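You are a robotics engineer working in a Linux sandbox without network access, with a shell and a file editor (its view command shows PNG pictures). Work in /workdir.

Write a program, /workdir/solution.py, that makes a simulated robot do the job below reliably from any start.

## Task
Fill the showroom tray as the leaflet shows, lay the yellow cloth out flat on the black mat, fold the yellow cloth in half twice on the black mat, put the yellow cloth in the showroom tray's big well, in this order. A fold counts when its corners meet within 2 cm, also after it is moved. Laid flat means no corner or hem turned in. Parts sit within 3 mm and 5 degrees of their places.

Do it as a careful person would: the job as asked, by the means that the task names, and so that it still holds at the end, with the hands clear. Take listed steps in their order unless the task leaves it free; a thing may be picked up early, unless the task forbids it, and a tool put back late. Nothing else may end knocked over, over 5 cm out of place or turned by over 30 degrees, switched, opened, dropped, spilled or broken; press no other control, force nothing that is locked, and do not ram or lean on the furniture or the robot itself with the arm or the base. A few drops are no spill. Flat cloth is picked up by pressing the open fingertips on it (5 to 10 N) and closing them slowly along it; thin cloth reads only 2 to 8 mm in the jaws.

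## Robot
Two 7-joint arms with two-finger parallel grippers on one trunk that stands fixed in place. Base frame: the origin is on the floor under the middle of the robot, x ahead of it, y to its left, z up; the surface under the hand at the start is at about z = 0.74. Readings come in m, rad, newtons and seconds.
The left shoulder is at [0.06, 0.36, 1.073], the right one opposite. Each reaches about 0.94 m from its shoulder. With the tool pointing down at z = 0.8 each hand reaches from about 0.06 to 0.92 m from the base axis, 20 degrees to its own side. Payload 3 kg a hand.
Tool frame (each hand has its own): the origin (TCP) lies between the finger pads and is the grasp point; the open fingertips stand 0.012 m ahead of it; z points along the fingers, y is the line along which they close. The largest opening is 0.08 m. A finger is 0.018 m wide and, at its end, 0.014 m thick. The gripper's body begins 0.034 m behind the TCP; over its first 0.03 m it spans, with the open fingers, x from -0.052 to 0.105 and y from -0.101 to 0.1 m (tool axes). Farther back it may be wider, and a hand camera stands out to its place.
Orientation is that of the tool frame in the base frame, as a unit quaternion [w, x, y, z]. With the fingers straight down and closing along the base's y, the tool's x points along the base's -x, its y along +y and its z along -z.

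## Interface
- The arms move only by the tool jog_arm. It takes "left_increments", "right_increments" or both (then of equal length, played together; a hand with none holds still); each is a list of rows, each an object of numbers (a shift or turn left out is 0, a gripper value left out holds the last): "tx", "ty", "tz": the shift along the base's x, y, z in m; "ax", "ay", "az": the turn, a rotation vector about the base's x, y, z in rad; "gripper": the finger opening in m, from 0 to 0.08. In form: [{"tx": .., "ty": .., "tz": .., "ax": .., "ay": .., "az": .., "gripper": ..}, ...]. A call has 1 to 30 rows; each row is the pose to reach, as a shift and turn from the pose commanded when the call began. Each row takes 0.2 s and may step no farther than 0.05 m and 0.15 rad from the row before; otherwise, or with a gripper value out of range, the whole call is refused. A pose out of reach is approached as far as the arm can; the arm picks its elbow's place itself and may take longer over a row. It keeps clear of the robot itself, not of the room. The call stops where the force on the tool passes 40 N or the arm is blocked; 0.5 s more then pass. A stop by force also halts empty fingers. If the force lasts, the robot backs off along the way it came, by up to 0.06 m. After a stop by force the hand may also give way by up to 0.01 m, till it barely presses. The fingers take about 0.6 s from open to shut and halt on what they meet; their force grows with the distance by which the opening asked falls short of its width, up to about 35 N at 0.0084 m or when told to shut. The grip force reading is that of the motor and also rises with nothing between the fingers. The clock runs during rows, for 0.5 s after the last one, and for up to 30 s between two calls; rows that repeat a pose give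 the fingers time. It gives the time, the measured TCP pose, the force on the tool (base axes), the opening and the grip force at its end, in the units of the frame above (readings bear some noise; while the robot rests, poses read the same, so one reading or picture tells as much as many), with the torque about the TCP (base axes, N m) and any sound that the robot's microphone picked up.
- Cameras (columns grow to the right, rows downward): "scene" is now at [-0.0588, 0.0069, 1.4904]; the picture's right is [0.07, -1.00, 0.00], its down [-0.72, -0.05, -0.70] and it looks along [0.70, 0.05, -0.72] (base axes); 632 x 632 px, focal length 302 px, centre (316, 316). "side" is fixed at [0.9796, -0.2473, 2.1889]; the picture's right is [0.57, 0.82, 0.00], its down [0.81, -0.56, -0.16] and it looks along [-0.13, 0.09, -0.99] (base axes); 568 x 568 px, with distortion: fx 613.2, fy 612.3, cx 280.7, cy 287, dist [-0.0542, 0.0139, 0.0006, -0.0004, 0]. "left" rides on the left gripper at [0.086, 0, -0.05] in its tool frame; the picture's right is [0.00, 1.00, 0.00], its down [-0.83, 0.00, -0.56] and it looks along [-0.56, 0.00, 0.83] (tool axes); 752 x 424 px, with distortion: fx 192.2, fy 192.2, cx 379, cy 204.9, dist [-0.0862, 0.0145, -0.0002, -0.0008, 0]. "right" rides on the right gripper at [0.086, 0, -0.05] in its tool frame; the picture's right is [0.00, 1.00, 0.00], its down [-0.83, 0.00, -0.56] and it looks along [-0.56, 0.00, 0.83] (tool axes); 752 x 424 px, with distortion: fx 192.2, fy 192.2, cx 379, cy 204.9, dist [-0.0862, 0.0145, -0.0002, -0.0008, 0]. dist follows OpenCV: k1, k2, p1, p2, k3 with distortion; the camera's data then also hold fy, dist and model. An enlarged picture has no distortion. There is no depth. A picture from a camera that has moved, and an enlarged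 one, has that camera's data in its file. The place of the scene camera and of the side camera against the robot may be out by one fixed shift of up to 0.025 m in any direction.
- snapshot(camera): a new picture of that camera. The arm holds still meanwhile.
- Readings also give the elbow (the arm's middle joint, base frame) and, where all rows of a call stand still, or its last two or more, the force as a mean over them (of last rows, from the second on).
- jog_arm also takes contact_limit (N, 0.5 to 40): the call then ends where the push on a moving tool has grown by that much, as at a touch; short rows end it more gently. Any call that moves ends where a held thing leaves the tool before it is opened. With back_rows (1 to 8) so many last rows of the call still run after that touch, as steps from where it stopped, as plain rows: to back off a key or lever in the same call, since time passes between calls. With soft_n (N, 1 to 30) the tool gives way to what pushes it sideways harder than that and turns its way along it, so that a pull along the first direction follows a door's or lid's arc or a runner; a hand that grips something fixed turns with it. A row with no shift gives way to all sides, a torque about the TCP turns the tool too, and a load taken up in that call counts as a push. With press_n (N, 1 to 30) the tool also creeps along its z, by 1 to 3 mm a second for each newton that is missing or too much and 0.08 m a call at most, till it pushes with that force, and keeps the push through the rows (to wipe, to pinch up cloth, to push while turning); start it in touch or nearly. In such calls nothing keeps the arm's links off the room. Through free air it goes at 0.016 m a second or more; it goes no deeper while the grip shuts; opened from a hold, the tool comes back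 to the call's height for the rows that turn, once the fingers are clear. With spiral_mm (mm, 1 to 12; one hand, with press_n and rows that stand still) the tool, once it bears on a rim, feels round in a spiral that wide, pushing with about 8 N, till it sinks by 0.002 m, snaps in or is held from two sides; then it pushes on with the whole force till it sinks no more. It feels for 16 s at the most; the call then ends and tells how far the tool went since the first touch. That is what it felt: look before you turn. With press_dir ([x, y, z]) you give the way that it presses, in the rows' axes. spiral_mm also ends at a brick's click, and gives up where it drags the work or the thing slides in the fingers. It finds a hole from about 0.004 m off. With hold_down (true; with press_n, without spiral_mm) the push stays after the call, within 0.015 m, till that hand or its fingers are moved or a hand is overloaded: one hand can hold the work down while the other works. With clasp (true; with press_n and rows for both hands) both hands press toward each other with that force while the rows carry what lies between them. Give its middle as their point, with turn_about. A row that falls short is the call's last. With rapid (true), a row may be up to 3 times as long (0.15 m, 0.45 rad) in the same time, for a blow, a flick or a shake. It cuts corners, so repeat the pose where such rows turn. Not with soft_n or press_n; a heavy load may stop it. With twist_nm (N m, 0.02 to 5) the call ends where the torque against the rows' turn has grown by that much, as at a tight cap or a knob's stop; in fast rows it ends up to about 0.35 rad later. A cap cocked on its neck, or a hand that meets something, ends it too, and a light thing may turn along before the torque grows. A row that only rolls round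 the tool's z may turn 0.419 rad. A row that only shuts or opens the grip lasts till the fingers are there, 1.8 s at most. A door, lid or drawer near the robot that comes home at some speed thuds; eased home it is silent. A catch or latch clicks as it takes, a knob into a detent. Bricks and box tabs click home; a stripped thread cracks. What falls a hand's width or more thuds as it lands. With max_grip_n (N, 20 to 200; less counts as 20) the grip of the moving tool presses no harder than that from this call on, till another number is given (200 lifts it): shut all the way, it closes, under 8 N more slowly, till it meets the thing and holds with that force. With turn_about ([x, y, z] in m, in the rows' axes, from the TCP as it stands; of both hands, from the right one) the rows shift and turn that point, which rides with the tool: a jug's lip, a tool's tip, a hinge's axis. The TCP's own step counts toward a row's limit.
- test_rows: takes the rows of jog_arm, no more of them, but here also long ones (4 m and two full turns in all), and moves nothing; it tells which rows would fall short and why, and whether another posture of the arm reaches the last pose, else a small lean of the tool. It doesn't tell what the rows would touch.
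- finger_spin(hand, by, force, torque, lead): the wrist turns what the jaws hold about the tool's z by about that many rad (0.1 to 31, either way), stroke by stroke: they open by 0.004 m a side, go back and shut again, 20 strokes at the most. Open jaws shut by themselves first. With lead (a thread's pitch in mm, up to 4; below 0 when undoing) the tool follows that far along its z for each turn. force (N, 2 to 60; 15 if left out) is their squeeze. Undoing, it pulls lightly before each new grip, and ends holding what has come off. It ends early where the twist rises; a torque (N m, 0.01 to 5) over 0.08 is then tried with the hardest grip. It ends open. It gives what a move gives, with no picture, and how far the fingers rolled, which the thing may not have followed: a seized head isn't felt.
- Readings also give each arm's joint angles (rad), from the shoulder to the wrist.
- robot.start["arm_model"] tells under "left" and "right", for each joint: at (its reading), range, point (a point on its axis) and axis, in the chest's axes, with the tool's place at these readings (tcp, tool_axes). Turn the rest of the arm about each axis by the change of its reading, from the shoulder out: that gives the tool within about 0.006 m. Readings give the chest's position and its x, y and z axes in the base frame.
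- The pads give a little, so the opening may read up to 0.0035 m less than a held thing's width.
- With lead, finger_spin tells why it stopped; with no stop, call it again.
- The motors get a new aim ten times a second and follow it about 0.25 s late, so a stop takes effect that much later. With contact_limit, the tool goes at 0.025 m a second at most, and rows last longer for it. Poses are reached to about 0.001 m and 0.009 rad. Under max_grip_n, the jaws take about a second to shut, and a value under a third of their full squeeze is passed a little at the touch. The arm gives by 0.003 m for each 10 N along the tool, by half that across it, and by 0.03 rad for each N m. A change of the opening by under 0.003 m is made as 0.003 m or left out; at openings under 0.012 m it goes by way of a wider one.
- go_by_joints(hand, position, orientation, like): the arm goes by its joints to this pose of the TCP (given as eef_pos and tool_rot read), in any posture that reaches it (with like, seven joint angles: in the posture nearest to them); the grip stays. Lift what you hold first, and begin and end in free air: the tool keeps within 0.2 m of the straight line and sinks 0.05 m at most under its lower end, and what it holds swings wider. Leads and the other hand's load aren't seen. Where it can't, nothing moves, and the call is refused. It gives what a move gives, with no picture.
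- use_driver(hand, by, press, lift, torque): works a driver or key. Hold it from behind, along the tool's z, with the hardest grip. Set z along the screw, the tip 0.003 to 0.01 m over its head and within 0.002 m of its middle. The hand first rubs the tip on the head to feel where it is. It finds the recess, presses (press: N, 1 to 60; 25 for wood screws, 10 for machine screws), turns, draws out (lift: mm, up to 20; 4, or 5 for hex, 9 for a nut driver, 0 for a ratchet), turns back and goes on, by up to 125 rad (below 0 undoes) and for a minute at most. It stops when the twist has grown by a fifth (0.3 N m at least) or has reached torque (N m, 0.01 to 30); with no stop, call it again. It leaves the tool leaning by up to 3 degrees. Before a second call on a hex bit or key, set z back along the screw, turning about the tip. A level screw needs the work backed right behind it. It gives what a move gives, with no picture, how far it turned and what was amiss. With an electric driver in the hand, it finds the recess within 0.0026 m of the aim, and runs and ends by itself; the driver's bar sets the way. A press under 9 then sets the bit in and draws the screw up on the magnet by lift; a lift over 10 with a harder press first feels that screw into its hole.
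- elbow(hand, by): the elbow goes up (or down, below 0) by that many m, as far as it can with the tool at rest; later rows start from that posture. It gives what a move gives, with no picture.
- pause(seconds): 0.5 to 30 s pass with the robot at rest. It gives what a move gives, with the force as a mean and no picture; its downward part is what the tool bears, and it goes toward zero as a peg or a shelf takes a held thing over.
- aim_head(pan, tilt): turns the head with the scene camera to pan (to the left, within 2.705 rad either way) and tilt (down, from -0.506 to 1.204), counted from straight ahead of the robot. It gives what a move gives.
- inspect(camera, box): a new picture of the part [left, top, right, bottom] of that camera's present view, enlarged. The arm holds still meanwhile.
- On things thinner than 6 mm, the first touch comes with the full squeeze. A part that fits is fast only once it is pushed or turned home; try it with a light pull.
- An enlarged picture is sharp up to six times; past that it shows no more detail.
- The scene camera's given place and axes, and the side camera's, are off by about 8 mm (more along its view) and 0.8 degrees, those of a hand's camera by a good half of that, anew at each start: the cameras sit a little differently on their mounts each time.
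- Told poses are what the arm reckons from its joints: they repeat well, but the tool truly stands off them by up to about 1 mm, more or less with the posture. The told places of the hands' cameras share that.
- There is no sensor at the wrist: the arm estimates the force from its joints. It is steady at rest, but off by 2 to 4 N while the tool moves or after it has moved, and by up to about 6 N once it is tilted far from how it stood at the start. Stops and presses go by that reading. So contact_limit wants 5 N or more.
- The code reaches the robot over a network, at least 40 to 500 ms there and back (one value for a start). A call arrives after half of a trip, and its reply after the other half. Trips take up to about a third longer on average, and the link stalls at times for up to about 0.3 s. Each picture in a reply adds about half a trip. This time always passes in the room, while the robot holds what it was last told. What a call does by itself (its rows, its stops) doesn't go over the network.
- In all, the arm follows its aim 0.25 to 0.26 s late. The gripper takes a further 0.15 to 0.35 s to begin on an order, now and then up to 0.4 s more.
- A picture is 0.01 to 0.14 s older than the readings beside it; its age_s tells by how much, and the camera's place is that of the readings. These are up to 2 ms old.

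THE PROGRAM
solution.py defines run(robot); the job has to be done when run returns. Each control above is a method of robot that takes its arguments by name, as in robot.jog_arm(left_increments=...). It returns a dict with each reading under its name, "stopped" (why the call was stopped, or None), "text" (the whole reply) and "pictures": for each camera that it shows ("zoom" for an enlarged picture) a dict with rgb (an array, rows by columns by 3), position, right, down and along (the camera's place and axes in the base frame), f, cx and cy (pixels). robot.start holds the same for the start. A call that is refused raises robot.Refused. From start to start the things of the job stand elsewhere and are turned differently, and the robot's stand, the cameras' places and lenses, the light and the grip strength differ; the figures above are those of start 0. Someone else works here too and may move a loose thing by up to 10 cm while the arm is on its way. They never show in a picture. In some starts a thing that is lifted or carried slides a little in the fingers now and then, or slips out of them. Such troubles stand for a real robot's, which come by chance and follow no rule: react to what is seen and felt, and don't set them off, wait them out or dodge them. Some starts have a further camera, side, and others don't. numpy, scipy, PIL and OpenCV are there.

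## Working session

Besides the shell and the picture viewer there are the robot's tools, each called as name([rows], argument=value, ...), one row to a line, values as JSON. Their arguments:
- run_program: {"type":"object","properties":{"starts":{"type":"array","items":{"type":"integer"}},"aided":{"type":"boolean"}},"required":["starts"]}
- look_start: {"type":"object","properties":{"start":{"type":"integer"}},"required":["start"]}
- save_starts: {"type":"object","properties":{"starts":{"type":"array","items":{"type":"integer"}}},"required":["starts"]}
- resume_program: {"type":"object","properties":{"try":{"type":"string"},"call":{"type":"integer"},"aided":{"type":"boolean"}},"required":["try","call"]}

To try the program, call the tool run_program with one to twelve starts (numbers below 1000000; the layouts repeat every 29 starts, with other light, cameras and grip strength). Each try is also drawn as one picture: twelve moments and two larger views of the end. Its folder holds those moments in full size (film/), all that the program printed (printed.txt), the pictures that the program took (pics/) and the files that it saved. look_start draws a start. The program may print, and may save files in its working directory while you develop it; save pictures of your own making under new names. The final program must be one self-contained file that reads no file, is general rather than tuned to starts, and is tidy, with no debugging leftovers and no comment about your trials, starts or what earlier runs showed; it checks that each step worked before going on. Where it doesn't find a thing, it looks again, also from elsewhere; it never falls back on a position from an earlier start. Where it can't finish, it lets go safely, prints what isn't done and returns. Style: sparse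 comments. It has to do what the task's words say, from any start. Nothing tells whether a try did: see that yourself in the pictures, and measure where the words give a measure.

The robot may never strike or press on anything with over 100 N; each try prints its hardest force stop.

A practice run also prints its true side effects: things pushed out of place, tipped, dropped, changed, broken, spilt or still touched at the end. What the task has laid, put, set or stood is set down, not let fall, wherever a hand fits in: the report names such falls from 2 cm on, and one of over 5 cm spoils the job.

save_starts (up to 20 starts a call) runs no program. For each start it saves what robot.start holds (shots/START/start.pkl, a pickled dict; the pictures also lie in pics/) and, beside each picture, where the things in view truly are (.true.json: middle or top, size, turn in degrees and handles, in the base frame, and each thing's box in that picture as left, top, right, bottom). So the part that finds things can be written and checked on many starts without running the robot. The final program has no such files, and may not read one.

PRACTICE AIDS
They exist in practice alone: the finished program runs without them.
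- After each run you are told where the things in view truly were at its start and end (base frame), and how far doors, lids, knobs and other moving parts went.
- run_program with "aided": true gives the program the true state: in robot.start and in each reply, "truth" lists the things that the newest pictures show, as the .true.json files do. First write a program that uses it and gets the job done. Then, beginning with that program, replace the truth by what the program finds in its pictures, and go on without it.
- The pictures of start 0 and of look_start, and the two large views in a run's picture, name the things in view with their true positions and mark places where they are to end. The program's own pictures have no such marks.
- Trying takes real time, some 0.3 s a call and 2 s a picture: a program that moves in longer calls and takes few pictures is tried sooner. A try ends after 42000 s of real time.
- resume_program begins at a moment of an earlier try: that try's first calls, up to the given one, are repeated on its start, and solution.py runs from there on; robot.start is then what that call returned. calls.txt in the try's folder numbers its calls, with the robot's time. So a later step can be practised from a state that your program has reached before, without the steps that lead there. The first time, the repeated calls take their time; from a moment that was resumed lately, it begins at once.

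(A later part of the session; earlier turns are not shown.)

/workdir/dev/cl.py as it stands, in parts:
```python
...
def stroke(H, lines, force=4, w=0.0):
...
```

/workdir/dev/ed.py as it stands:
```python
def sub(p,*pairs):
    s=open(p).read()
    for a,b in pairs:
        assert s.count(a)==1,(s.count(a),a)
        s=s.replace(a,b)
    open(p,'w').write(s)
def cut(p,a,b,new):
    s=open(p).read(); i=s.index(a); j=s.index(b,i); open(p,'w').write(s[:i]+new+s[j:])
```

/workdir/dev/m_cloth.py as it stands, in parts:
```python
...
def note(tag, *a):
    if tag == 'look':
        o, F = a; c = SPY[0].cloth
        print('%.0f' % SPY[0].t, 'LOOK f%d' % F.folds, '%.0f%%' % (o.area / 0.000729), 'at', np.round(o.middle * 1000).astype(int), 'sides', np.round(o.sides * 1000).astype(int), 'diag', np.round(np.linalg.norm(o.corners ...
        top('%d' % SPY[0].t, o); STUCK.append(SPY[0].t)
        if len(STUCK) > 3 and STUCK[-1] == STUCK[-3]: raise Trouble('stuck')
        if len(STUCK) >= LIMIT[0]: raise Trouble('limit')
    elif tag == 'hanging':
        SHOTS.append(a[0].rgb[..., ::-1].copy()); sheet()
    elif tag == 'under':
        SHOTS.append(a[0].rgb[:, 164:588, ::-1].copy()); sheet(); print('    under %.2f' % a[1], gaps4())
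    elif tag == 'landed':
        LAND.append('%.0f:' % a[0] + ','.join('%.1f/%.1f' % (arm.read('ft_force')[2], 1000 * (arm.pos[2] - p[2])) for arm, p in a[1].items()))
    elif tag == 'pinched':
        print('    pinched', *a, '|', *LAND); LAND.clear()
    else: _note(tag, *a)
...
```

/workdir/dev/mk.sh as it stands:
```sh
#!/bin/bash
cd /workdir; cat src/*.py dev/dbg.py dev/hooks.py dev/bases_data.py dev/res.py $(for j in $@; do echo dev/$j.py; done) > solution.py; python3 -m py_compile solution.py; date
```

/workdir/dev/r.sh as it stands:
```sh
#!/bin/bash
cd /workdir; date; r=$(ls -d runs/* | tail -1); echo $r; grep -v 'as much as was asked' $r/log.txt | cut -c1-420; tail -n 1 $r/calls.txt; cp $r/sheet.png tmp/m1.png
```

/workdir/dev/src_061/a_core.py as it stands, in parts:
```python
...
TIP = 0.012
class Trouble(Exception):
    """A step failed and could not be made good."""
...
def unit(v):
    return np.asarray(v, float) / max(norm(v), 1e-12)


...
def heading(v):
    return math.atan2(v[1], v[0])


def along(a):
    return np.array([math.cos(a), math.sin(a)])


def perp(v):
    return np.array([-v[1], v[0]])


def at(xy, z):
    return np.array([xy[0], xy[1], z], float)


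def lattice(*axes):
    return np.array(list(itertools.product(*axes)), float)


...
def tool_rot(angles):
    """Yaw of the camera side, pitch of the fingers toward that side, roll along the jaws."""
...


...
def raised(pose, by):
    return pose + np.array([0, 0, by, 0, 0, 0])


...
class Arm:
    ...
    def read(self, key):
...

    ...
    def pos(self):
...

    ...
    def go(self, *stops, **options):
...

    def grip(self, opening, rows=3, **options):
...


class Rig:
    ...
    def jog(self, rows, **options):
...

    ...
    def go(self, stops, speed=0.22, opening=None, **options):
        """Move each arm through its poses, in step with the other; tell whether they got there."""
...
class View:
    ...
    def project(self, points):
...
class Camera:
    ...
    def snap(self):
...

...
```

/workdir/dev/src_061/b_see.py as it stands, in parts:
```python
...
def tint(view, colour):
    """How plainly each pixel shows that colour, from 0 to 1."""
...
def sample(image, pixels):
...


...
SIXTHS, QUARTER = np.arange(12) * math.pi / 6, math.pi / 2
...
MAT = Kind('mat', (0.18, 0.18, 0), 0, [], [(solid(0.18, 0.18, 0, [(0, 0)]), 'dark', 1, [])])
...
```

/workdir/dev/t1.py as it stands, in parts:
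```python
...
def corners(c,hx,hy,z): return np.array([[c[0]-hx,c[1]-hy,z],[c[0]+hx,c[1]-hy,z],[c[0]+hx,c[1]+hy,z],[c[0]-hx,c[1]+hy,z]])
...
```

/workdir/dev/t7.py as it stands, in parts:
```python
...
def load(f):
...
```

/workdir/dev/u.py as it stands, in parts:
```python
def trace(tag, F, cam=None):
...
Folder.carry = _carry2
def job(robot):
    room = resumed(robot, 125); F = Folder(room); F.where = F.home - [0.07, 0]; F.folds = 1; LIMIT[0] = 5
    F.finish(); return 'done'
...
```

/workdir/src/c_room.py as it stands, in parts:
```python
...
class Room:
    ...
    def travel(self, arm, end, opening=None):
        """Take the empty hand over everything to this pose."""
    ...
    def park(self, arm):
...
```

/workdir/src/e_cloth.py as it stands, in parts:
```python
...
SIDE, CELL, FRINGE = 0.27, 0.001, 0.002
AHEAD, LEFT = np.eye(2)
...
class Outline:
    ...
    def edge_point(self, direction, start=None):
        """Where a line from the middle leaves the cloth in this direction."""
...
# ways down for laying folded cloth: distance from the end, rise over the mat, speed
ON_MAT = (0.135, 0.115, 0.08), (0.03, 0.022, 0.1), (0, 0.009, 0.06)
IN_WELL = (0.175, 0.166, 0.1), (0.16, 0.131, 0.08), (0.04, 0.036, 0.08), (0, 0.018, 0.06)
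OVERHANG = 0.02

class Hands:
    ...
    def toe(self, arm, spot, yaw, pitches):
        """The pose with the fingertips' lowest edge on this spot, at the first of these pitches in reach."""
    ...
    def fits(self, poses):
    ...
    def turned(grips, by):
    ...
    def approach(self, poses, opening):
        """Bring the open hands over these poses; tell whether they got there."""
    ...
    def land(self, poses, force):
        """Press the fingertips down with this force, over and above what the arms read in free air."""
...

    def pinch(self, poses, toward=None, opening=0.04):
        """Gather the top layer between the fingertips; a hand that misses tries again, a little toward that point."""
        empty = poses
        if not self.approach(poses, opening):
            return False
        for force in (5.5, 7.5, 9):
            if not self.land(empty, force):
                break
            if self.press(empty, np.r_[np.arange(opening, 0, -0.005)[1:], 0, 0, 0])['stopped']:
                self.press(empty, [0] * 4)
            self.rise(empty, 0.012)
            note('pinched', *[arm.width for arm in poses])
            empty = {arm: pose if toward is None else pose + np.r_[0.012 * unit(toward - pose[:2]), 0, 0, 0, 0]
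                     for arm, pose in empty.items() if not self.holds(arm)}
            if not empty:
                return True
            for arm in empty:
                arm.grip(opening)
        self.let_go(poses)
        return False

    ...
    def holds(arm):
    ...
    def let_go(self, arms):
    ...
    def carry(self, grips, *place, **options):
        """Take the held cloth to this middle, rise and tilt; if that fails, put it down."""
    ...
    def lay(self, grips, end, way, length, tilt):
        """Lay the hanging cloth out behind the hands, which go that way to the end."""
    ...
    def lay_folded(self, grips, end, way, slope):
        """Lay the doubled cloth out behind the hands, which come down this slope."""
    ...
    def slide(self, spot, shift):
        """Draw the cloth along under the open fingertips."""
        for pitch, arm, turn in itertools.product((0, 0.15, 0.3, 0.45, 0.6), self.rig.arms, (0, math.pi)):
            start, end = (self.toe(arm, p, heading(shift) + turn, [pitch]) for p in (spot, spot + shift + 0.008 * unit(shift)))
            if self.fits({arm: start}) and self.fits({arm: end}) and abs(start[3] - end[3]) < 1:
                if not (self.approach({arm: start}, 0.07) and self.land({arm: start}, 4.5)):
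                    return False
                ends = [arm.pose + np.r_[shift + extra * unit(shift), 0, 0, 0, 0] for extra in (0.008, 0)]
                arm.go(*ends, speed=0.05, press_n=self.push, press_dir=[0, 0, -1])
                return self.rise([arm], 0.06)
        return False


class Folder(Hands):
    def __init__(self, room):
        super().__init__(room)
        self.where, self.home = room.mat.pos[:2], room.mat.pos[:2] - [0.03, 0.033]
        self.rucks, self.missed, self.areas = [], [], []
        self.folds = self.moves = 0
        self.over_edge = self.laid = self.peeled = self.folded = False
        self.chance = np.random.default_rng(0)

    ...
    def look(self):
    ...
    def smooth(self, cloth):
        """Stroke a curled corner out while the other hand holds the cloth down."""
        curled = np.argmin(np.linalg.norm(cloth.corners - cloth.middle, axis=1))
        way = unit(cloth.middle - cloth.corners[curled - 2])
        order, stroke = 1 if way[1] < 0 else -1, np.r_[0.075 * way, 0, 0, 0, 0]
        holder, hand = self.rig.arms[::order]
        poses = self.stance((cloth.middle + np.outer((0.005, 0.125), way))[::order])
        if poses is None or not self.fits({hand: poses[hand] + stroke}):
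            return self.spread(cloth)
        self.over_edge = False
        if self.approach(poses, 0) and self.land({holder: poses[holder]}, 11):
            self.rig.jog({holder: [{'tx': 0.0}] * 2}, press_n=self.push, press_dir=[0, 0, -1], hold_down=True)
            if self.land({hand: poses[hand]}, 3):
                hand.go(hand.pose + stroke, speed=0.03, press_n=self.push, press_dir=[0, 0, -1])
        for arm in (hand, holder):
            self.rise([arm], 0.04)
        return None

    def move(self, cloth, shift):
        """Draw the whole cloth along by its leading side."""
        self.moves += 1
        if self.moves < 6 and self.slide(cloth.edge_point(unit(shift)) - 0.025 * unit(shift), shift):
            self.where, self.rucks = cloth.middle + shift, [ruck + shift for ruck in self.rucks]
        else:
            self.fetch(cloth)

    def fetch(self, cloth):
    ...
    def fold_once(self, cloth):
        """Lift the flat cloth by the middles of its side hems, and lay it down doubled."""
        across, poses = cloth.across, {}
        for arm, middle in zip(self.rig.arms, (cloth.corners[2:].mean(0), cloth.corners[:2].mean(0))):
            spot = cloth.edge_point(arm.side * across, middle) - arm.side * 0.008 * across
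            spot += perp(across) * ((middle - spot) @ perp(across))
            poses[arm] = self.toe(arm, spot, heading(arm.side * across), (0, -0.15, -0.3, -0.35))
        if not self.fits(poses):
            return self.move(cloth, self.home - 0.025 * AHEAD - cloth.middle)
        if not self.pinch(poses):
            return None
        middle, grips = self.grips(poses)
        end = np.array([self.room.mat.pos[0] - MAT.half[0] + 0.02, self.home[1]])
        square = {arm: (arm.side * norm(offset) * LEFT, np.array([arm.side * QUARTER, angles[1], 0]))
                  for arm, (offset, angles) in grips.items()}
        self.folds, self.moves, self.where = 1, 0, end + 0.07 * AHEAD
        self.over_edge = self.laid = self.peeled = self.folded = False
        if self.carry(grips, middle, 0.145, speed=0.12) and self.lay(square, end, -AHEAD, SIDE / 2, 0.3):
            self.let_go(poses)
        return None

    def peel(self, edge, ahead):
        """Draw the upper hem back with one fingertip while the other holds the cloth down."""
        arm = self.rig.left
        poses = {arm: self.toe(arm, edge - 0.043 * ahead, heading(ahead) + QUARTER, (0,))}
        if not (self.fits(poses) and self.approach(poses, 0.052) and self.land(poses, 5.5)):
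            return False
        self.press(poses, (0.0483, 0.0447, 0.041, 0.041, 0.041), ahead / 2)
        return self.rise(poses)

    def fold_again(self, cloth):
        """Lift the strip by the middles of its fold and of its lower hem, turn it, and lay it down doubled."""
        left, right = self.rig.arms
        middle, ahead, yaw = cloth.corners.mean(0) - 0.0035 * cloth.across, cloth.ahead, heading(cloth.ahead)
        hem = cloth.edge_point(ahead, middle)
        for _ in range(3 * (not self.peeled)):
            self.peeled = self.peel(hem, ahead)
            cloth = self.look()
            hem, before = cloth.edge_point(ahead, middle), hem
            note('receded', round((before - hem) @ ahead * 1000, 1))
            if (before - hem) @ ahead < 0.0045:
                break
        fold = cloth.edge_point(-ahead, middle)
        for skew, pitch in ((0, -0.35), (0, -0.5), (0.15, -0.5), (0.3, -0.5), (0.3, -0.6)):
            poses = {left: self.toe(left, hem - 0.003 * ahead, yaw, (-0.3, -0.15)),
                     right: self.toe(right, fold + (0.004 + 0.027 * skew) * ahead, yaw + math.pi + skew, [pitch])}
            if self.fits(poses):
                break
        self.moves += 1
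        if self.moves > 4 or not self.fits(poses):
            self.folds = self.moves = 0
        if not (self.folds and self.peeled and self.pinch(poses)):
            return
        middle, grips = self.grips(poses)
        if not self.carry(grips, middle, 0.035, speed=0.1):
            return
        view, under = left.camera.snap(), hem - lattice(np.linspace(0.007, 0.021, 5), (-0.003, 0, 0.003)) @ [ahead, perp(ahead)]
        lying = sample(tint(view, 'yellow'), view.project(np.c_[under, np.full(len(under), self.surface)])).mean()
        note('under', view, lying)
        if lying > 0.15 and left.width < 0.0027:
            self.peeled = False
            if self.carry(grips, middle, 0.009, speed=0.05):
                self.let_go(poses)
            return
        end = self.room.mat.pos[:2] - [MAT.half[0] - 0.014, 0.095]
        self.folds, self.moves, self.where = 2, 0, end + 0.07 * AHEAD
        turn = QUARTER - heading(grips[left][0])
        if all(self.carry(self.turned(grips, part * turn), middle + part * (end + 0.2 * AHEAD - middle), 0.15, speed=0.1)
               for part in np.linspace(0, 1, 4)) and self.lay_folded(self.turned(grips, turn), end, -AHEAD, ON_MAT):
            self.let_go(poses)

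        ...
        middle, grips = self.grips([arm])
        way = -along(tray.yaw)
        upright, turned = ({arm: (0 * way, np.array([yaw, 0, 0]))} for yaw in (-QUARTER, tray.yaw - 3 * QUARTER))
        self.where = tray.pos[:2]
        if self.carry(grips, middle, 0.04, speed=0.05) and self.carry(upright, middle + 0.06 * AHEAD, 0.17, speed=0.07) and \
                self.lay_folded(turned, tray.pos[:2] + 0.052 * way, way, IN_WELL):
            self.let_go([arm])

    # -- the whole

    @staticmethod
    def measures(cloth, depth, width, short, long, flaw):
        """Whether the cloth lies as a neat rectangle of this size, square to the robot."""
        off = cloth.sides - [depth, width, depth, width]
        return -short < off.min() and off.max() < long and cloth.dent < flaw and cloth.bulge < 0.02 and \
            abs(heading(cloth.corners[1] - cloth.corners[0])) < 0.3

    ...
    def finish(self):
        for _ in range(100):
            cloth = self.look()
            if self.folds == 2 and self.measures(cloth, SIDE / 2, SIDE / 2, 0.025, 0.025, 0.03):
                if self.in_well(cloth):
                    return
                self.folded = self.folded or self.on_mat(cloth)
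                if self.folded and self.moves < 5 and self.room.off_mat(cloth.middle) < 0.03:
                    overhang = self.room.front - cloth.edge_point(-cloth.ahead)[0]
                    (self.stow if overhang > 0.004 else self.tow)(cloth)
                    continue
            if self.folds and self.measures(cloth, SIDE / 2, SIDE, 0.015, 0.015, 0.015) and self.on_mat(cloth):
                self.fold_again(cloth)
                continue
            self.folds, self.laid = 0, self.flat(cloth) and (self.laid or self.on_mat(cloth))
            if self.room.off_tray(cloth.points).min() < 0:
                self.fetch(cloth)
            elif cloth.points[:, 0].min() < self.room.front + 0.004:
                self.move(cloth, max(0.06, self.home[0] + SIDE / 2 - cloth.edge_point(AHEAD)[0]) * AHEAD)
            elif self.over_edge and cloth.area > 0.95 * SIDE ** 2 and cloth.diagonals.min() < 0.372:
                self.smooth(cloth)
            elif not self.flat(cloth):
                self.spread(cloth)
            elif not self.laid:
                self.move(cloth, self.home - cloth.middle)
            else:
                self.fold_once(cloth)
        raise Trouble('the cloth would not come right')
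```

View /workdir/tmp/m1.png

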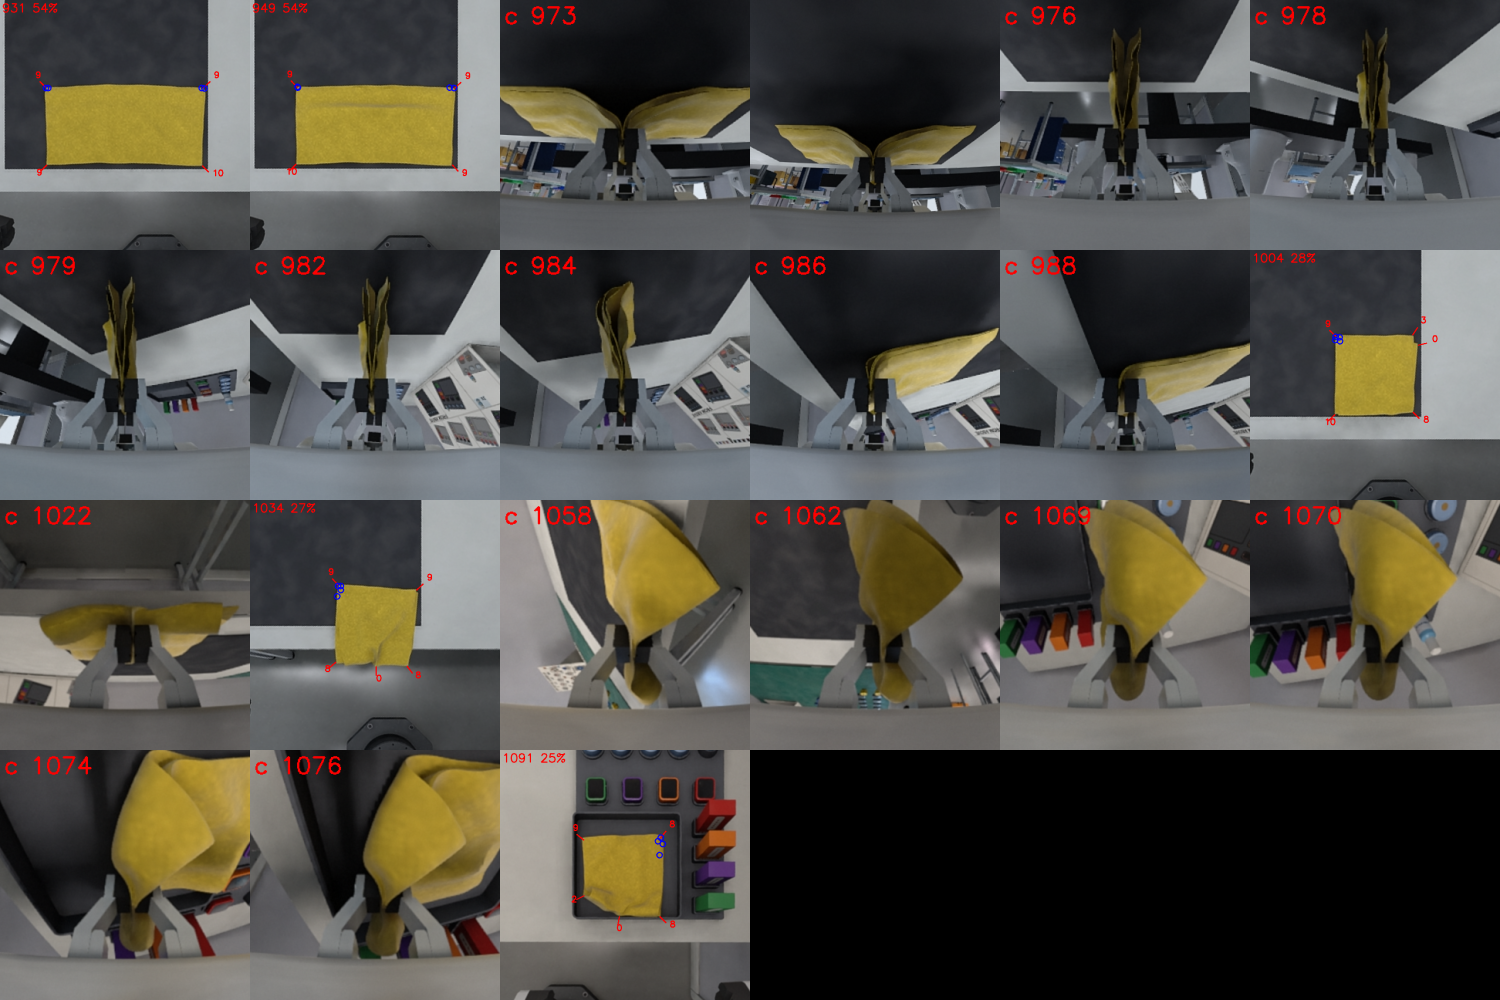

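```bash
cd /workdir && cp src/e_cloth.py dev/e_cloth_063.txt; cat > /tmp/e2.py <<'EOF'
import sys; sys.path.insert(0,'dev')
from ed import *
p='src/e_cloth.py'
cut(p,"    def fold_again","    # -- the whole",'''    def fold_again(self, cloth):
        """Lift the strip by the middles of its fold and of its lower hem, and lay it down doubled."""
        left, right = self.rig.arms
        middle, ahead, yaw = cloth.corners.mean(0) - 0.0035 * cloth.across, cloth.ahead, heading(cloth.ahead)
        hem = cloth.edge_point(-ahead, middle)
        for _ in range(3 * (not self.peeled)):
            self.peeled = self.peel(hem, -ahead)
            cloth = self.look()
            hem, before = cloth.edge_point(-ahead, middle), hem
            note('receded', round((hem - before) @ ahead * 1000, 1))
            if (hem - before) @ ahead < 0.0045:
                break
        fold = cloth.edge_point(ahead, middle)
        for skew, pitch in ((0, -0.3), (0, -0.5), (0.15, -0.5), (0.15, -0.6), (0.3, -0.6)):
            poses = {left: self.toe(left, fold - 0.004 * ahead, yaw, (-0.3, -0.15)),
                     right: self.toe(right, hem + (0.003 + 0.02 * skew) * ahead, yaw + math.pi + skew, [pitch])}
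            if self.fits(poses):
                break
        self.moves += 1
        if self.moves > 4 or not self.fits(poses):
            self.folds = self.moves = 0
        if not (self.folds and self.peeled and self.pinch(poses)):
            return
        middle, grips = self.grips(poses)
        if not self.carry(grips, middle, 0.035, speed=0.1):
            return
        view, under = right.camera.snap(), hem + lattice(np.linspace(0.007, 0.021, 5), (-0.003, 0, 0.003)) @ [ahead, perp(ahead)]
        lying = sample(tint(view, 'yellow'), view.project(np.c_[under, np.full(len(under), self.surface)])).mean()
        note('under', view, lying)
        if lying > 0.15 and right.width < 0.0027:
            self.peeled = False
            if self.carry(grips, middle, 0.009, speed=0.05):
                self.let_go(poses)
            return
        end = self.room.mat.pos[:2] - MAT.half[:2] + [SIDE / 4 + 0.012, SIDE / 2 + 0.006]
        self.folds, self.moves, self.where = 2, 0, end - 0.06 * LEFT
        if self.carry(grips, middle, 0.145, speed=0.1) and self.lay_folded(self.turned(grips, -yaw), end, LEFT, ON_MAT):
            self.let_go(poses)

    def shove(self, cloth, by):
        """Push the packet toward the table's edge by its folds."""
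        arm = self.rig.left
        poses = {arm: self.toe(arm, cloth.edge_point(cloth.ahead) + 0.02 * cloth.ahead, heading(cloth.ahead) + math.pi, (0, -0.15))}
        if self.fits(poses) and self.approach(poses, 0.08) and self.land(poses, 4):
            start = raised(arm.pose, 0.0015)
            arm.go(start, start - np.r_[by + 0.011, np.zeros(5)], speed=0.03)
            note('shoved', self)
            arm.go(arm.pose + [0.01, 0, 0.002, 0, 0, 0], speed=0.03)
            self.where = cloth.middle - by * AHEAD

    def stow(self, cloth):
        """Take the packet by its four corners where they overhang, and lay it out in the big well."""
        room, arm, tray = self.room, self.rig.right, self.room.tray
        corner, inward = cloth.corners[0], unit(cloth.ahead + cloth.across)
        angles = np.array([heading(inward) - QUARTER, 0, 0.9])
        spot = corner + inward * (room.front - 0.009 * inward[1] - corner[0]) / inward[0]
        pose = np.r_[at(spot, room.table + 0.006) - TIP * tool_rot(angles)[:, 2], angles]
        back = pose - np.r_[0.035 * inward, 0, 0, 0, 0]
        room.park(self.rig.left)
        if not room.travel(arm, raised(back, 0.14) * [1, 1, 1, 1, 0, 0], 0.08):
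            return
        if arm.go(raised(back, 0.12)) and arm.go(back, speed=0.08) and arm.go(pose, speed=0.04, contact_limit=10):
            note('open', self)
            self.rig.jog({arm: [{'gripper': float(w)} for w in np.r_[np.arange(0.07, 0, -0.0075), 0, 0, 0]]}, max_grip_n=200)
            arm.opening = 0
        note('clamped', arm.width)
        if not self.holds(arm):
            arm.grip(0.08)
            arm.go(back, raised(back, 0.12), speed=0.08)
            return
        middle, grips = self.grips([arm])
        way = along(tray.yaw + QUARTER / 2)
        upright = {arm: (0 * way, np.array([heading(way) - QUARTER, 0, 0]))}
        self.where = tray.pos[:2]
        if self.carry(grips, middle + 0.01 * inward, 0.05, speed=0.05) and \\
                self.carry(upright, middle + 0.1 * inward, 0.2, speed=0.07) and \\
                self.lay_folded(upright, tray.pos[:2] + 0.062 * way, way, IN_WELL):
            self.let_go([arm])

''')
sub(p,
("ON_MAT = (0.135,","ON_MAT = (0.2, 0.145, 0.15), (0.135,"),
("IN_WELL = (0.175, 0.166, 0.1), (0.16, 0.131, 0.08), (0.04, 0.036, 0.08), (0, 0.018, 0.06)","IN_WELL = (0.18, 0.2, 0.12), (0.175, 0.17, 0.06), (0.13, 0.14, 0.06), (0.025, 0.04, 0.08), (0, 0.018, 0.06)"),
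("OVERHANG = 0.02","OVERHANG = 0.028"),
("""                    (self.stow if overhang > 0.004 else self.tow)(cloth)
""","""                    self.moves += 1
                    if overhang > OVERHANG - 0.01:
                        self.stow(cloth)
                    else:
                        self.shove(cloth, OVERHANG - overhang)
"""),
("self.room.front - cloth.edge_point(-cloth.ahead)[0]","self.room.front - cloth.corners[0, 0]"),
("MAT.half[0] + 0.02, self.home[1]])","MAT.half[0] + SIDE / 2 + 0.006, self.home[1]])"),
("1, 0, end + 0.07 * AHEAD","1, 0, end - 0.06 * AHEAD"),
("self.lay(square, end, -AHEAD, SIDE / 2, 0.3)","self.lay(square, end, AHEAD, SIDE / 2, 0.3)"),
)
sub('dev/m_cloth.py',("'tow'","'shove'"),("    elif tag == 'landed':","    elif tag in ('shoved', 'open'):\n        if 'trace' in globals(): trace(tag, a[0], a[0].rig.left.camera if tag == 'shoved' else a[0].rig.right.camera)\n    elif tag == 'landed':"))
sub('dev/u.py',("F.where = F.home - [0.07, 0]; F.folds = 1; LIMIT[0] = 5","F.where = F.home; LIMIT[0] = 7"))
EOF
python3 /tmp/e2.py; dev/mk.sh m_cloth u
```

```text
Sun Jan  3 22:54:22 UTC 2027
```

resume_program(try="048_start125", call=450, aided=true)

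```text
start 125: the program ran to its end; ended at 1128 s after 119 calls; force stops 0; side effects: none; picture: runs/064_start125/film.png
truly, at the start (base frame, m): small cleaner bottle middle [0.73, -0.048, 0.78], turned -48.0 degrees; round watch charger middle [0.648, -0.053, 0.746], turned 93.0 degrees; green watch head middle [0.708, -0.19, 0.745], turned -86.0 degrees; green strap pack middle [0.847, -0.052, 0.772], turned -18.0 degrees; round watch charger middle [0.608, -0.191, 0.746], turned 22.0 degrees; purple watch head middle [0.811, -0.186, 0.745], turned 3.0 degrees; purple strap pack middle [0.695, 0.028, 0.772], turned -106.0 degrees; round watch charger middle [0.636, -0.11, 0.746], turned 170.0 degrees; orange watch head middle [0.758, -0.118, 0.745], turned -154.0 degrees; orange strap pack middle [0.759, -0.207, 0.772], turned -94.0 degrees; round watch charger middle [0.572, -0.1, 0.746], turned 0.0 degrees; red watch head middle [0.854, -0.114, 0.745], turned 129.0 degrees; red strap pack middle [0.594, 0.017, 0.772], turned -64.0 degrees; yellow cloth middle [0.724, 0.243, 0.76], its own corners [[0.724, 0.34, 0.743], [0.71, 0.249, 0.743], [0.711, 0.106, 0.743], [0.654, 0.266, 0.744]], 28% lying open; black mat top [0.73, 0.24, 0.742], turned -90.0 degrees; showroom tray's big well top [0.638, -0.335, 0.748], turned -90.0 degrees
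truly, at the end (base frame, m): small cleaner bottle middle [0.848, -0.475, 0.788], turned -48.0 degrees; round watch charger middle [0.848, -0.425, 0.754], turned 3.0 degrees; green watch head middle [0.77, -0.282, 0.753], turned -90.0 degrees; green strap pack middle [0.574, -0.469, 0.78], turned -90.0 degrees; round watch charger middle [0.848, -0.275, 0.754], turned 22.0 degrees; purple watch head middle [0.77, -0.345, 0.753], turned -90.0 degrees; purple strap pack middle [0.618, -0.47, 0.78], turned -90.0 degrees; round watch charger middle [0.848, -0.375, 0.754], turned -85.0 degrees; orange watch head middle [0.77, -0.406, 0.753], turned -90.0 degrees; orange strap pack middle [0.662, -0.471, 0.78], turned -90.0 degrees; round watch charger middle [0.849, -0.324, 0.754], turned 30.0 degrees; red watch head middle [0.77, -0.467, 0.753], turned -91.0 degrees; red strap pack middle [0.706, -0.471, 0.78], turned -90.0 degrees; yellow cloth middle [0.784, 0.086, 0.747], its own corners [[0.641, 0.107, 0.747], [0.803, -0.095, 0.741], [0.727, 0.051, 0.759], [0.803, 0.234, 0.747]], 55% lying open; black mat top [0.73, 0.24, 0.742], turned -90.0 degrees; showroom tray's big well top [0.638, -0.335, 0.748], turned -90.0 degrees
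Trouble('limit')
```

```bash
cd /workdir && dev/r.sh
```

```text
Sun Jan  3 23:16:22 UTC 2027
runs/064_start125
883 LOOK f0 105% at [699 209] sides [273 274 272 268] diag [387 382] dent 0 bulge 6 | open 0.98 gaps [271 274 268 272 386 381] top 0.748
883  > fold_once
    pinched 0.002 0.002 | 7:7.5/0.1,5.1/0.5
906    c [[702, 347, 765], [709, 76, 762], [695, 72, 762], [695, 343, 763]] max 275 [0.002, 0.002]
908    c [[527, 345, 766], [527, 74, 764], [514, 70, 768], [517, 342, 767]] max 275 [0.002, 0.002]
911    c [[539, 346, 741], [534, 72, 741], [533, 69, 742], [535, 343, 741]] max 277 [0.002, 0.002]
913    c [[569, 345, 743], [570, 72, 743], [570, 67, 744], [568, 342, 744]] max 278 [0.002, 0.002]
928 LOOK f1 54% at [635 207] sides [138 273 139 278] diag [310 307] dent 4 bulge 8 | open 0.52 gaps [273   4 274   3 277 270] top 0.75 [[569, 345, 743], [570, 72, 743], [570, 68, 744], [568, 342, 744]]
928  > fold_again
956 LOOK f1 53% at [635 206] sides [138 272 136 277] diag [306 307] dent 4 bulge 5 | open 0.5 gaps [273   3 271   5 276 268] top 0.751 [[569, 345, 743], [570, 72, 743], [570, 69, 744], [568, 340, 744]]
956   receded 5.3
985 LOOK f1 53% at [636 207] sides [136 273 137 276] diag [305 308] dent 3 bulge 6 | open 0.5 gaps [273   3 268   7 275 266] top 0.753 [[569, 345, 743], [570, 72, 743], [571, 70, 745], [568, 338, 744]]
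985   receded -0.4
    pinched 0.0018 0.0018 | 6:6.1/0.6 6:5.6/0.6 8:7.7/0.1,5.9/1.0
1004    c [[582, 338, 743], [576, 74, 743], [572, 88, 744], [576, 319, 744]] max 264 [0.0018, 0.0018]
    under 1.00 [264  15 231  20 250 245]
1006    c [[582, 338, 743], [576, 74, 743], [572, 87, 744], [576, 320, 743]] max 264 [0.0018, 0.0018]
1019 LOOK f1 50% at [640 204] sides [136 251 136 264] diag [289 292] dent 15 bulge 12 | open 0.47 gaps [264  11 237  18 254 247] top 0.772 [[582, 338, 743], [576, 74, 743], [572, 84, 744], [576, 321, 743]]
1019  > spread
1019   pair 3.49 [0.6901 0.3113] [0.6867 0.0935] 1.0 [-0. -0.]
    pinched 0.0043 0.002 | 7:8.1/0.3,5.4/0.9
1044    c [[699, 356, 780], [634, 98, 743], [674, 71, 771], [684, 336, 772]] max 286 [0.0043, 0.002]
1046    c [[689, 184, 962], [703, -74, 893], [675, -101, 949], [677, 161, 953]] max 286 [0.0043, 0.002]
1049    c [[688, 190, 952], [684, -75, 896], [675, -107, 947], [679, 165, 949]] max 297 [0.0043, 0.002]
1049   taut 0.251 0.14 0.48
1052    c [[575, 190, 873], [589, -76, 816], [565, -107, 865], [568, 165, 868]] max 297 [0.0043, 0.002]
1056    c [[681, 190, 743], [631, -79, 741], [683, -108, 742], [675, 164, 744]] max 298 [0.0043, 0.002]
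1058    c [[720, 191, 743], [665, -79, 741], [717, -108, 742], [714, 165, 744]] max 299 [0.0043, 0.002]
1077 LOOK f0 55% at [756  32] sides [163 280 111 273] diag [295 321] dent 2 bulge 17 | open 0.51 gaps [274  60 273  26 298 249] top 0.756
1077  > spread
1077   pair 4.17 [0.7395 0.1681] [ 0.6935 -0.0665] -1.0 [-0. -0.]
    pinched 0.0018 0.002 | 7:8.0/0.5,2.5/-0.6 7:7.0/0.5,7.2/-1.3
1098    c [[620, 116, 743], [685, -83, 849], [776, -53, 749], [733, 159, 851]] max 247 [0.0018, 0.002]
1100    c [[658, 52, 854], [675, -106, 1030], [751, -4, 855], [675, 137, 1032]] max 243 [0.0018, 0.002]
1104    c [[634, 39, 900], [673, -165, 1030], [744, -2, 912], [671, 194, 1036]] max 359 [0.0018, 0.002]
1104   taut 0.345 0.156 0.42
1108    c [[552, 80, 805], [551, -118, 950], [610, 38, 821], [550, 232, 953]] max 350 [0.0018, 0.002]
1112    c [[614, 89, 747], [761, -119, 752], [713, 25, 741], [763, 232, 754]] max 351 [0.0018, 0.002]
1114    c [[648, 85, 747], [798, -119, 741], [730, 33, 756], [799, 231, 745]] max 350 [0.0018, 0.002]
1128 LOOK f0 60% at [776  88] sides [ 89 291 240 257] diag [352 264] dent 10 bulge 16 | open 0.55 gaps [259 166 199 206 103 329] top 0.765
Traceback (most recent call last):
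  File "solution.py", line 2329, in guarded
    end = job(robot)
  File "solution.py", line 2424, in job
    F.finish(); return 'done'
    ~~~~~~~~^^
  File "solution.py", line 2183, in finish
    cloth = self.look()
  File "solution.py", line 1905, in look
    note('look', cloth, self)
    ~~~~^^^^^^^^^^^^^^^^^^^^^
  File "solution.py", line 2389, in note
    if len(STUCK) >= LIMIT[0]: raise Trouble('limit')
                               ^^^^^^^^^^^^^^^^^^^^^^
<run_path>.Trouble: limit
569 1127.9 s inspect
```

View /workdir/tmp/m1.png

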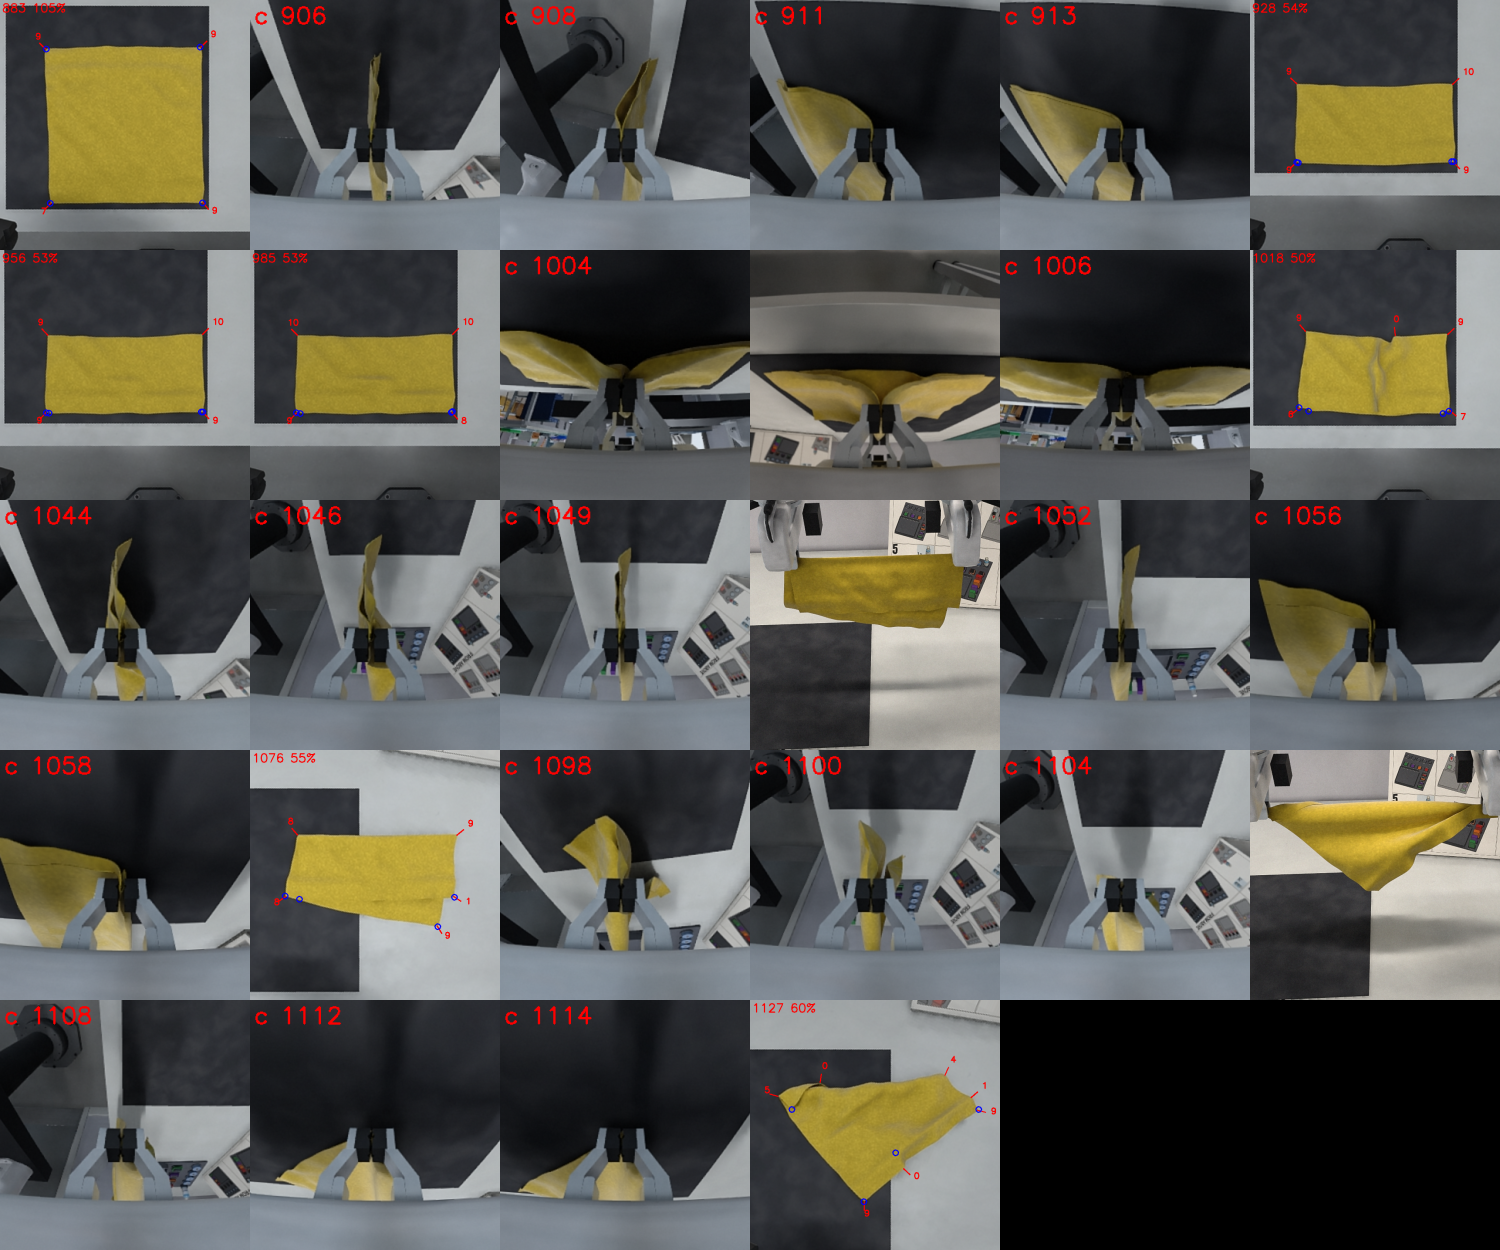

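```bash
cd /workdir; ls runs/064_start125/pics | head -30; python3 - <<'EOF'
import pickle, cv2, numpy as np
V=pickle.load(open('runs/064_start125/views.pkl','rb'))
print([t for t,_ in V])
ims=[]
for t,d in V:
    if t.startswith('view_of') and int(t.split('@')[1]) in range(920,990):
        im=cv2.imdecode(d['png'],1)[...,::-1]; print(im.shape, d['told_pos'])
        q=(np.array([0.58,0.207,0.744])-d['told_pos'])@d['told_rot']; u,v=(q[:2]/q[2]*d['focal']+d['centre']).astype(int)
        c=im[v-70:v+40,u-170:u+170]; ims.append(cv2.resize(c,None,fx=3,fy=3,interpolation=cv2.INTER_CUBIC))
cv2.imwrite('tmp/m2.png',np.vstack(ims))
EOF
```

```text
503_zoom.json
503_zoom.png
505_left.json
505_left.png
506_zoom.json
506_zoom.png
516_left.json
516_left.png
518_left.json
518_left.png
520_left.json
520_left.png
522_left.json
522_left.png
529_zoom.json
529_zoom.png
540_zoom.json
540_zoom.png
550_zoom.json
550_zoom.png
559_left.json
559_left.png
560_right.json
560_right.png
562_left.json
562_left.png
570_zoom.json
570_zoom.png
579_left.json
579_left.png
['expected/zoom@883', 'view_of/look@883', 'trace/_carry2@906', 'trace/_carry2@908', 'trace/_carry2@911', 'trace/_carry2@913', 'view_of/look@928', 'view_of/look@956', 'view_of/look@985', 'trace/_carry2@1004', 'fold_again/f@1004', 'trace/_carry2@1006', 'view_of/look@1019', 'trace/_carry2@1044', 'trace/_carry2@1046', 'trace/_carry2@1049', 'expected/zoom@1049', 'hanging/spread@1049', 'trace/_carry2@1052', 'trace/_carry2@1056', 'trace/_carry2@1058', 'view_of/look@1077', 'trace/_carry2@1098', 'trace/_carry2@1100', 'trace/_carry2@1104', 'hanging/spread@1104', 'trace/_carry2@1108', 'trace/_carry2@1112', 'trace/_carry2@1114', 'view_of/look@1128']
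(421, 752, 3) [0.5341 0.2326 1.0945]
(421, 752, 3) [0.5377 0.2323 1.0946]
(421, 752, 3) [0.5383 0.2311 1.0948]
```

View /workdir/tmp/m2.png

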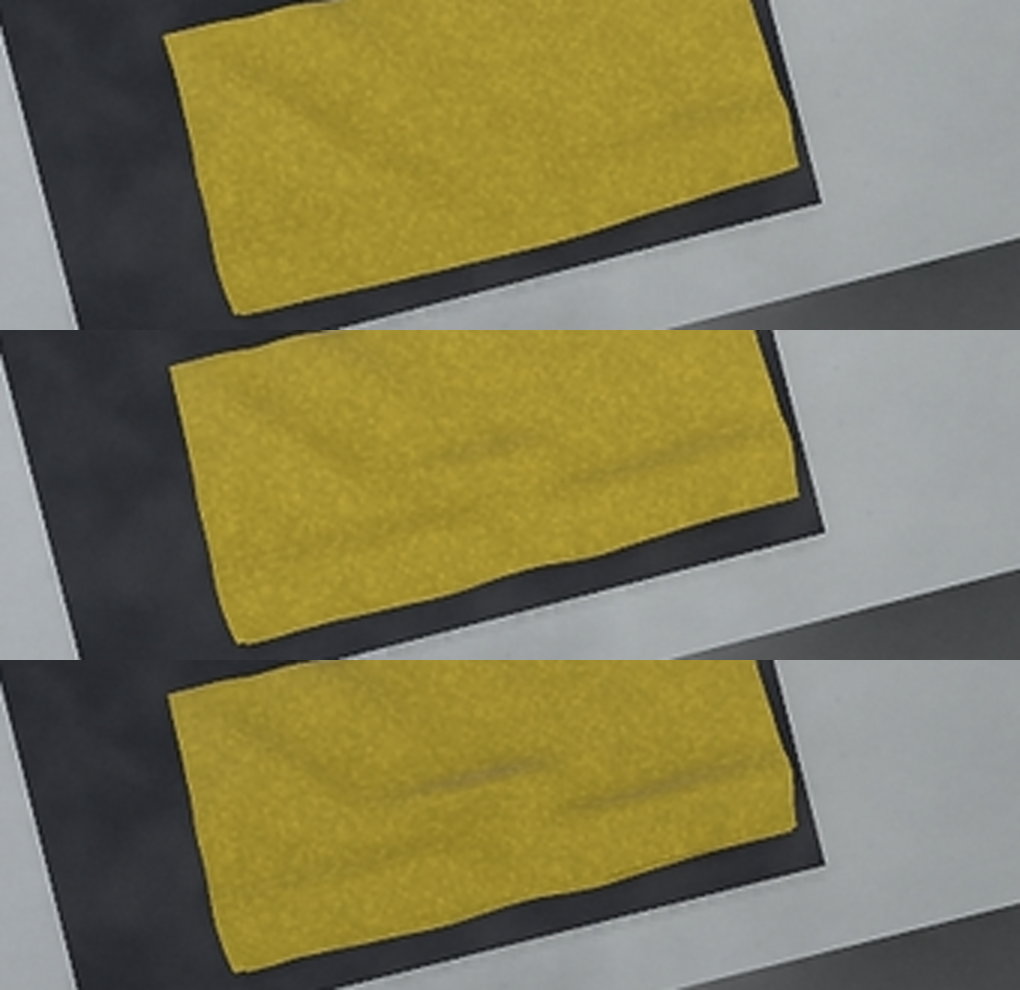

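```bash
cd /workdir && cat > /tmp/e3.py <<'EOF'
import sys; sys.path.insert(0,'dev')
from ed import *
p='src/e_cloth.py'
cut(p,"    def peel(","        middle, grips = self.grips(poses)\n        if not self.carry(grips, middle, 0.035",'''    def take_lower_hem(self, poses, ahead):
        """The left hand draws the upper layer back for as long as the right one needs to pinch the hem under it."""
        left, right = self.rig.arms
        if not (self.approach(poses, 0.04) and left.grip(0.07) and self.land({left: poses[left]}, 4)):
            return False
        self.rub(left, 0.017 * ahead)
        note('shoved', self)
        taken = self.gather({right: poses[right]})
        note('open', self)
        self.push = 4
        self.rub(left, -0.017 * ahead)
        note('open', self)
        left.go(raised(left.pose, 0.025), speed=0.05)
        left.grip(0.04)
        return taken

    def fold_again(self, cloth):
        """Lift the strip by the middles of its fold and of its lower hem, and lay it down doubled."""
        left, right = self.rig.arms
        middle, ahead, yaw = cloth.corners.mean(0) - 0.0035 * cloth.across, cloth.ahead, heading(cloth.ahead)
        hem, fold = cloth.edge_point(-ahead, middle), cloth.edge_point(ahead, middle)
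        for skew, pitch in ((0, -0.3), (0, -0.5), (0.15, -0.5), (0.15, -0.6), (0.3, -0.6)):
            poses = {left: self.toe(left, fold - 0.004 * ahead, yaw, (-0.3, -0.15)),
                     right: self.toe(right, hem + 0.009 * ahead, yaw + math.pi + skew, [pitch])}
            if self.fits(poses):
                break
        self.moves += 1
        if self.moves > 4 or not self.fits(poses):
            self.folds = self.moves = 0
            return
        if not self.take_lower_hem({**poses, left: poses[left] - np.r_[0.03 * ahead, 0, 0, 0, 0]}, ahead):
            return
        if not (left.go(raised(poses[left], 0.025)) and self.gather({left: poses[left]}, toward=middle)):
            self.let_go([right])
            return
''')
sub(p,
("""    def pinch(self, poses, toward=None, opening=0.04):
        \"\"\"Gather the top layer between the fingertips; a hand that misses tries again, a little toward that point.\"\"\"
        empty = poses
        if not self.approach(poses, opening):
            return False
""","""    def rub(self, arm, *shifts, speed=0.03):
        \"\"\"Move the landed fingertips along, pressing.\"\"\"
        return arm.go(*[arm.pose + np.r_[shift, 0, 0, 0, 0] for shift in shifts], speed=speed, press_n=self.push, press_dir=[0, 0, -1])

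    def pinch(self, poses, toward=None):
        return self.approach(poses, 0.04) and self.gather(poses, toward)

    def gather(self, poses, toward=None):
        \"\"\"Gather the top layer between the fingertips; a hand that misses tries again, a little toward that point.\"\"\"
        empty, opening = poses, 0.04
"""),
("""                ends = [arm.pose + np.r_[shift + extra * unit(shift), 0, 0, 0, 0] for extra in (0.008, 0)]
                arm.go(*ends, speed=0.05, press_n=self.push, press_dir=[0, 0, -1])
""","""                self.rub(arm, shift + 0.008 * unit(shift), shift, speed=0.05)
"""),
("""                hand.go(hand.pose + stroke, speed=0.03, press_n=self.push, press_dir=[0, 0, -1])""","""                self.rub(hand, stroke[:2])"""),
("""            self.peeled = False
            if self.carry(grips, middle, 0.009""","""            if self.carry(grips, middle, 0.009"""),
)
s=open(p).read().replace("self.laid = self.peeled = ","self.laid = "); open(p,'w').write(s)
sub('dev/u.py',("LIMIT[0] = 7","LIMIT[0] = 6"),("def job(robot):","def _no(self, *a): raise Trouble('undone')\nFolder.spread = Folder.fetch = _no\ndef job(robot):"))
EOF
python3 /tmp/e3.py; grep -n peel src/e_cloth.py; dev/mk.sh m_cloth u
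```

```text
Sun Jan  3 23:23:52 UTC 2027
```

resume_program(try="048_start125", call=450, aided=true)

```text
start 125: the program ran to its end; ended at 996 s after 72 calls; force stops 0; side effects: none; picture: runs/065_start125/film.png
truly, at the start (base frame, m): small cleaner bottle middle [0.73, -0.048, 0.78], turned -48.0 degrees; round watch charger middle [0.648, -0.053, 0.746], turned 93.0 degrees; green watch head middle [0.708, -0.19, 0.745], turned -86.0 degrees; green strap pack middle [0.847, -0.052, 0.772], turned -18.0 degrees; round watch charger middle [0.608, -0.191, 0.746], turned 22.0 degrees; purple watch head middle [0.811, -0.186, 0.745], turned 3.0 degrees; purple strap pack middle [0.695, 0.028, 0.772], turned -106.0 degrees; round watch charger middle [0.636, -0.11, 0.746], turned 170.0 degrees; orange watch head middle [0.758, -0.118, 0.745], turned -154.0 degrees; orange strap pack middle [0.759, -0.207, 0.772], turned -94.0 degrees; round watch charger middle [0.572, -0.1, 0.746], turned 0.0 degrees; red watch head middle [0.854, -0.114, 0.745], turned 129.0 degrees; red strap pack middle [0.594, 0.017, 0.772], turned -64.0 degrees; yellow cloth middle [0.724, 0.243, 0.76], its own corners [[0.724, 0.34, 0.743], [0.71, 0.249, 0.743], [0.711, 0.106, 0.743], [0.654, 0.266, 0.744]], 28% lying open; black mat top [0.73, 0.24, 0.742], turned -90.0 degrees; showroom tray's big well top [0.638, -0.335, 0.748], turned -90.0 degrees
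truly, at the end (base frame, m): small cleaner bottle middle [0.848, -0.475, 0.788], turned -48.0 degrees; round watch charger middle [0.848, -0.425, 0.754], turned 3.0 degrees; green watch head middle [0.77, -0.282, 0.753], turned -90.0 degrees; green strap pack middle [0.574, -0.469, 0.78], turned -90.0 degrees; round watch charger middle [0.848, -0.275, 0.754], turned 22.0 degrees; purple watch head middle [0.77, -0.345, 0.753], turned -90.0 degrees; purple strap pack middle [0.618, -0.47, 0.78], turned -90.0 degrees; round watch charger middle [0.848, -0.375, 0.754], turned -85.0 degrees; orange watch head middle [0.77, -0.406, 0.753], turned -90.0 degrees; orange strap pack middle [0.662, -0.471, 0.78], turned -90.0 degrees; round watch charger middle [0.849, -0.324, 0.754], turned 30.0 degrees; red watch head middle [0.77, -0.467, 0.753], turned -91.0 degrees; red strap pack middle [0.706, -0.471, 0.78], turned -90.0 degrees; yellow cloth middle [0.631, 0.208, 0.744], its own corners [[0.569, 0.346, 0.743], [0.569, 0.072, 0.743], [0.568, 0.069, 0.745], [0.568, 0.343, 0.744]], 52% lying open; black mat top [0.73, 0.24, 0.742], turned -90.0 degrees; showroom tray's big well top [0.638, -0.335, 0.748], turned -90.0 degrees
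Trouble('limit')
```

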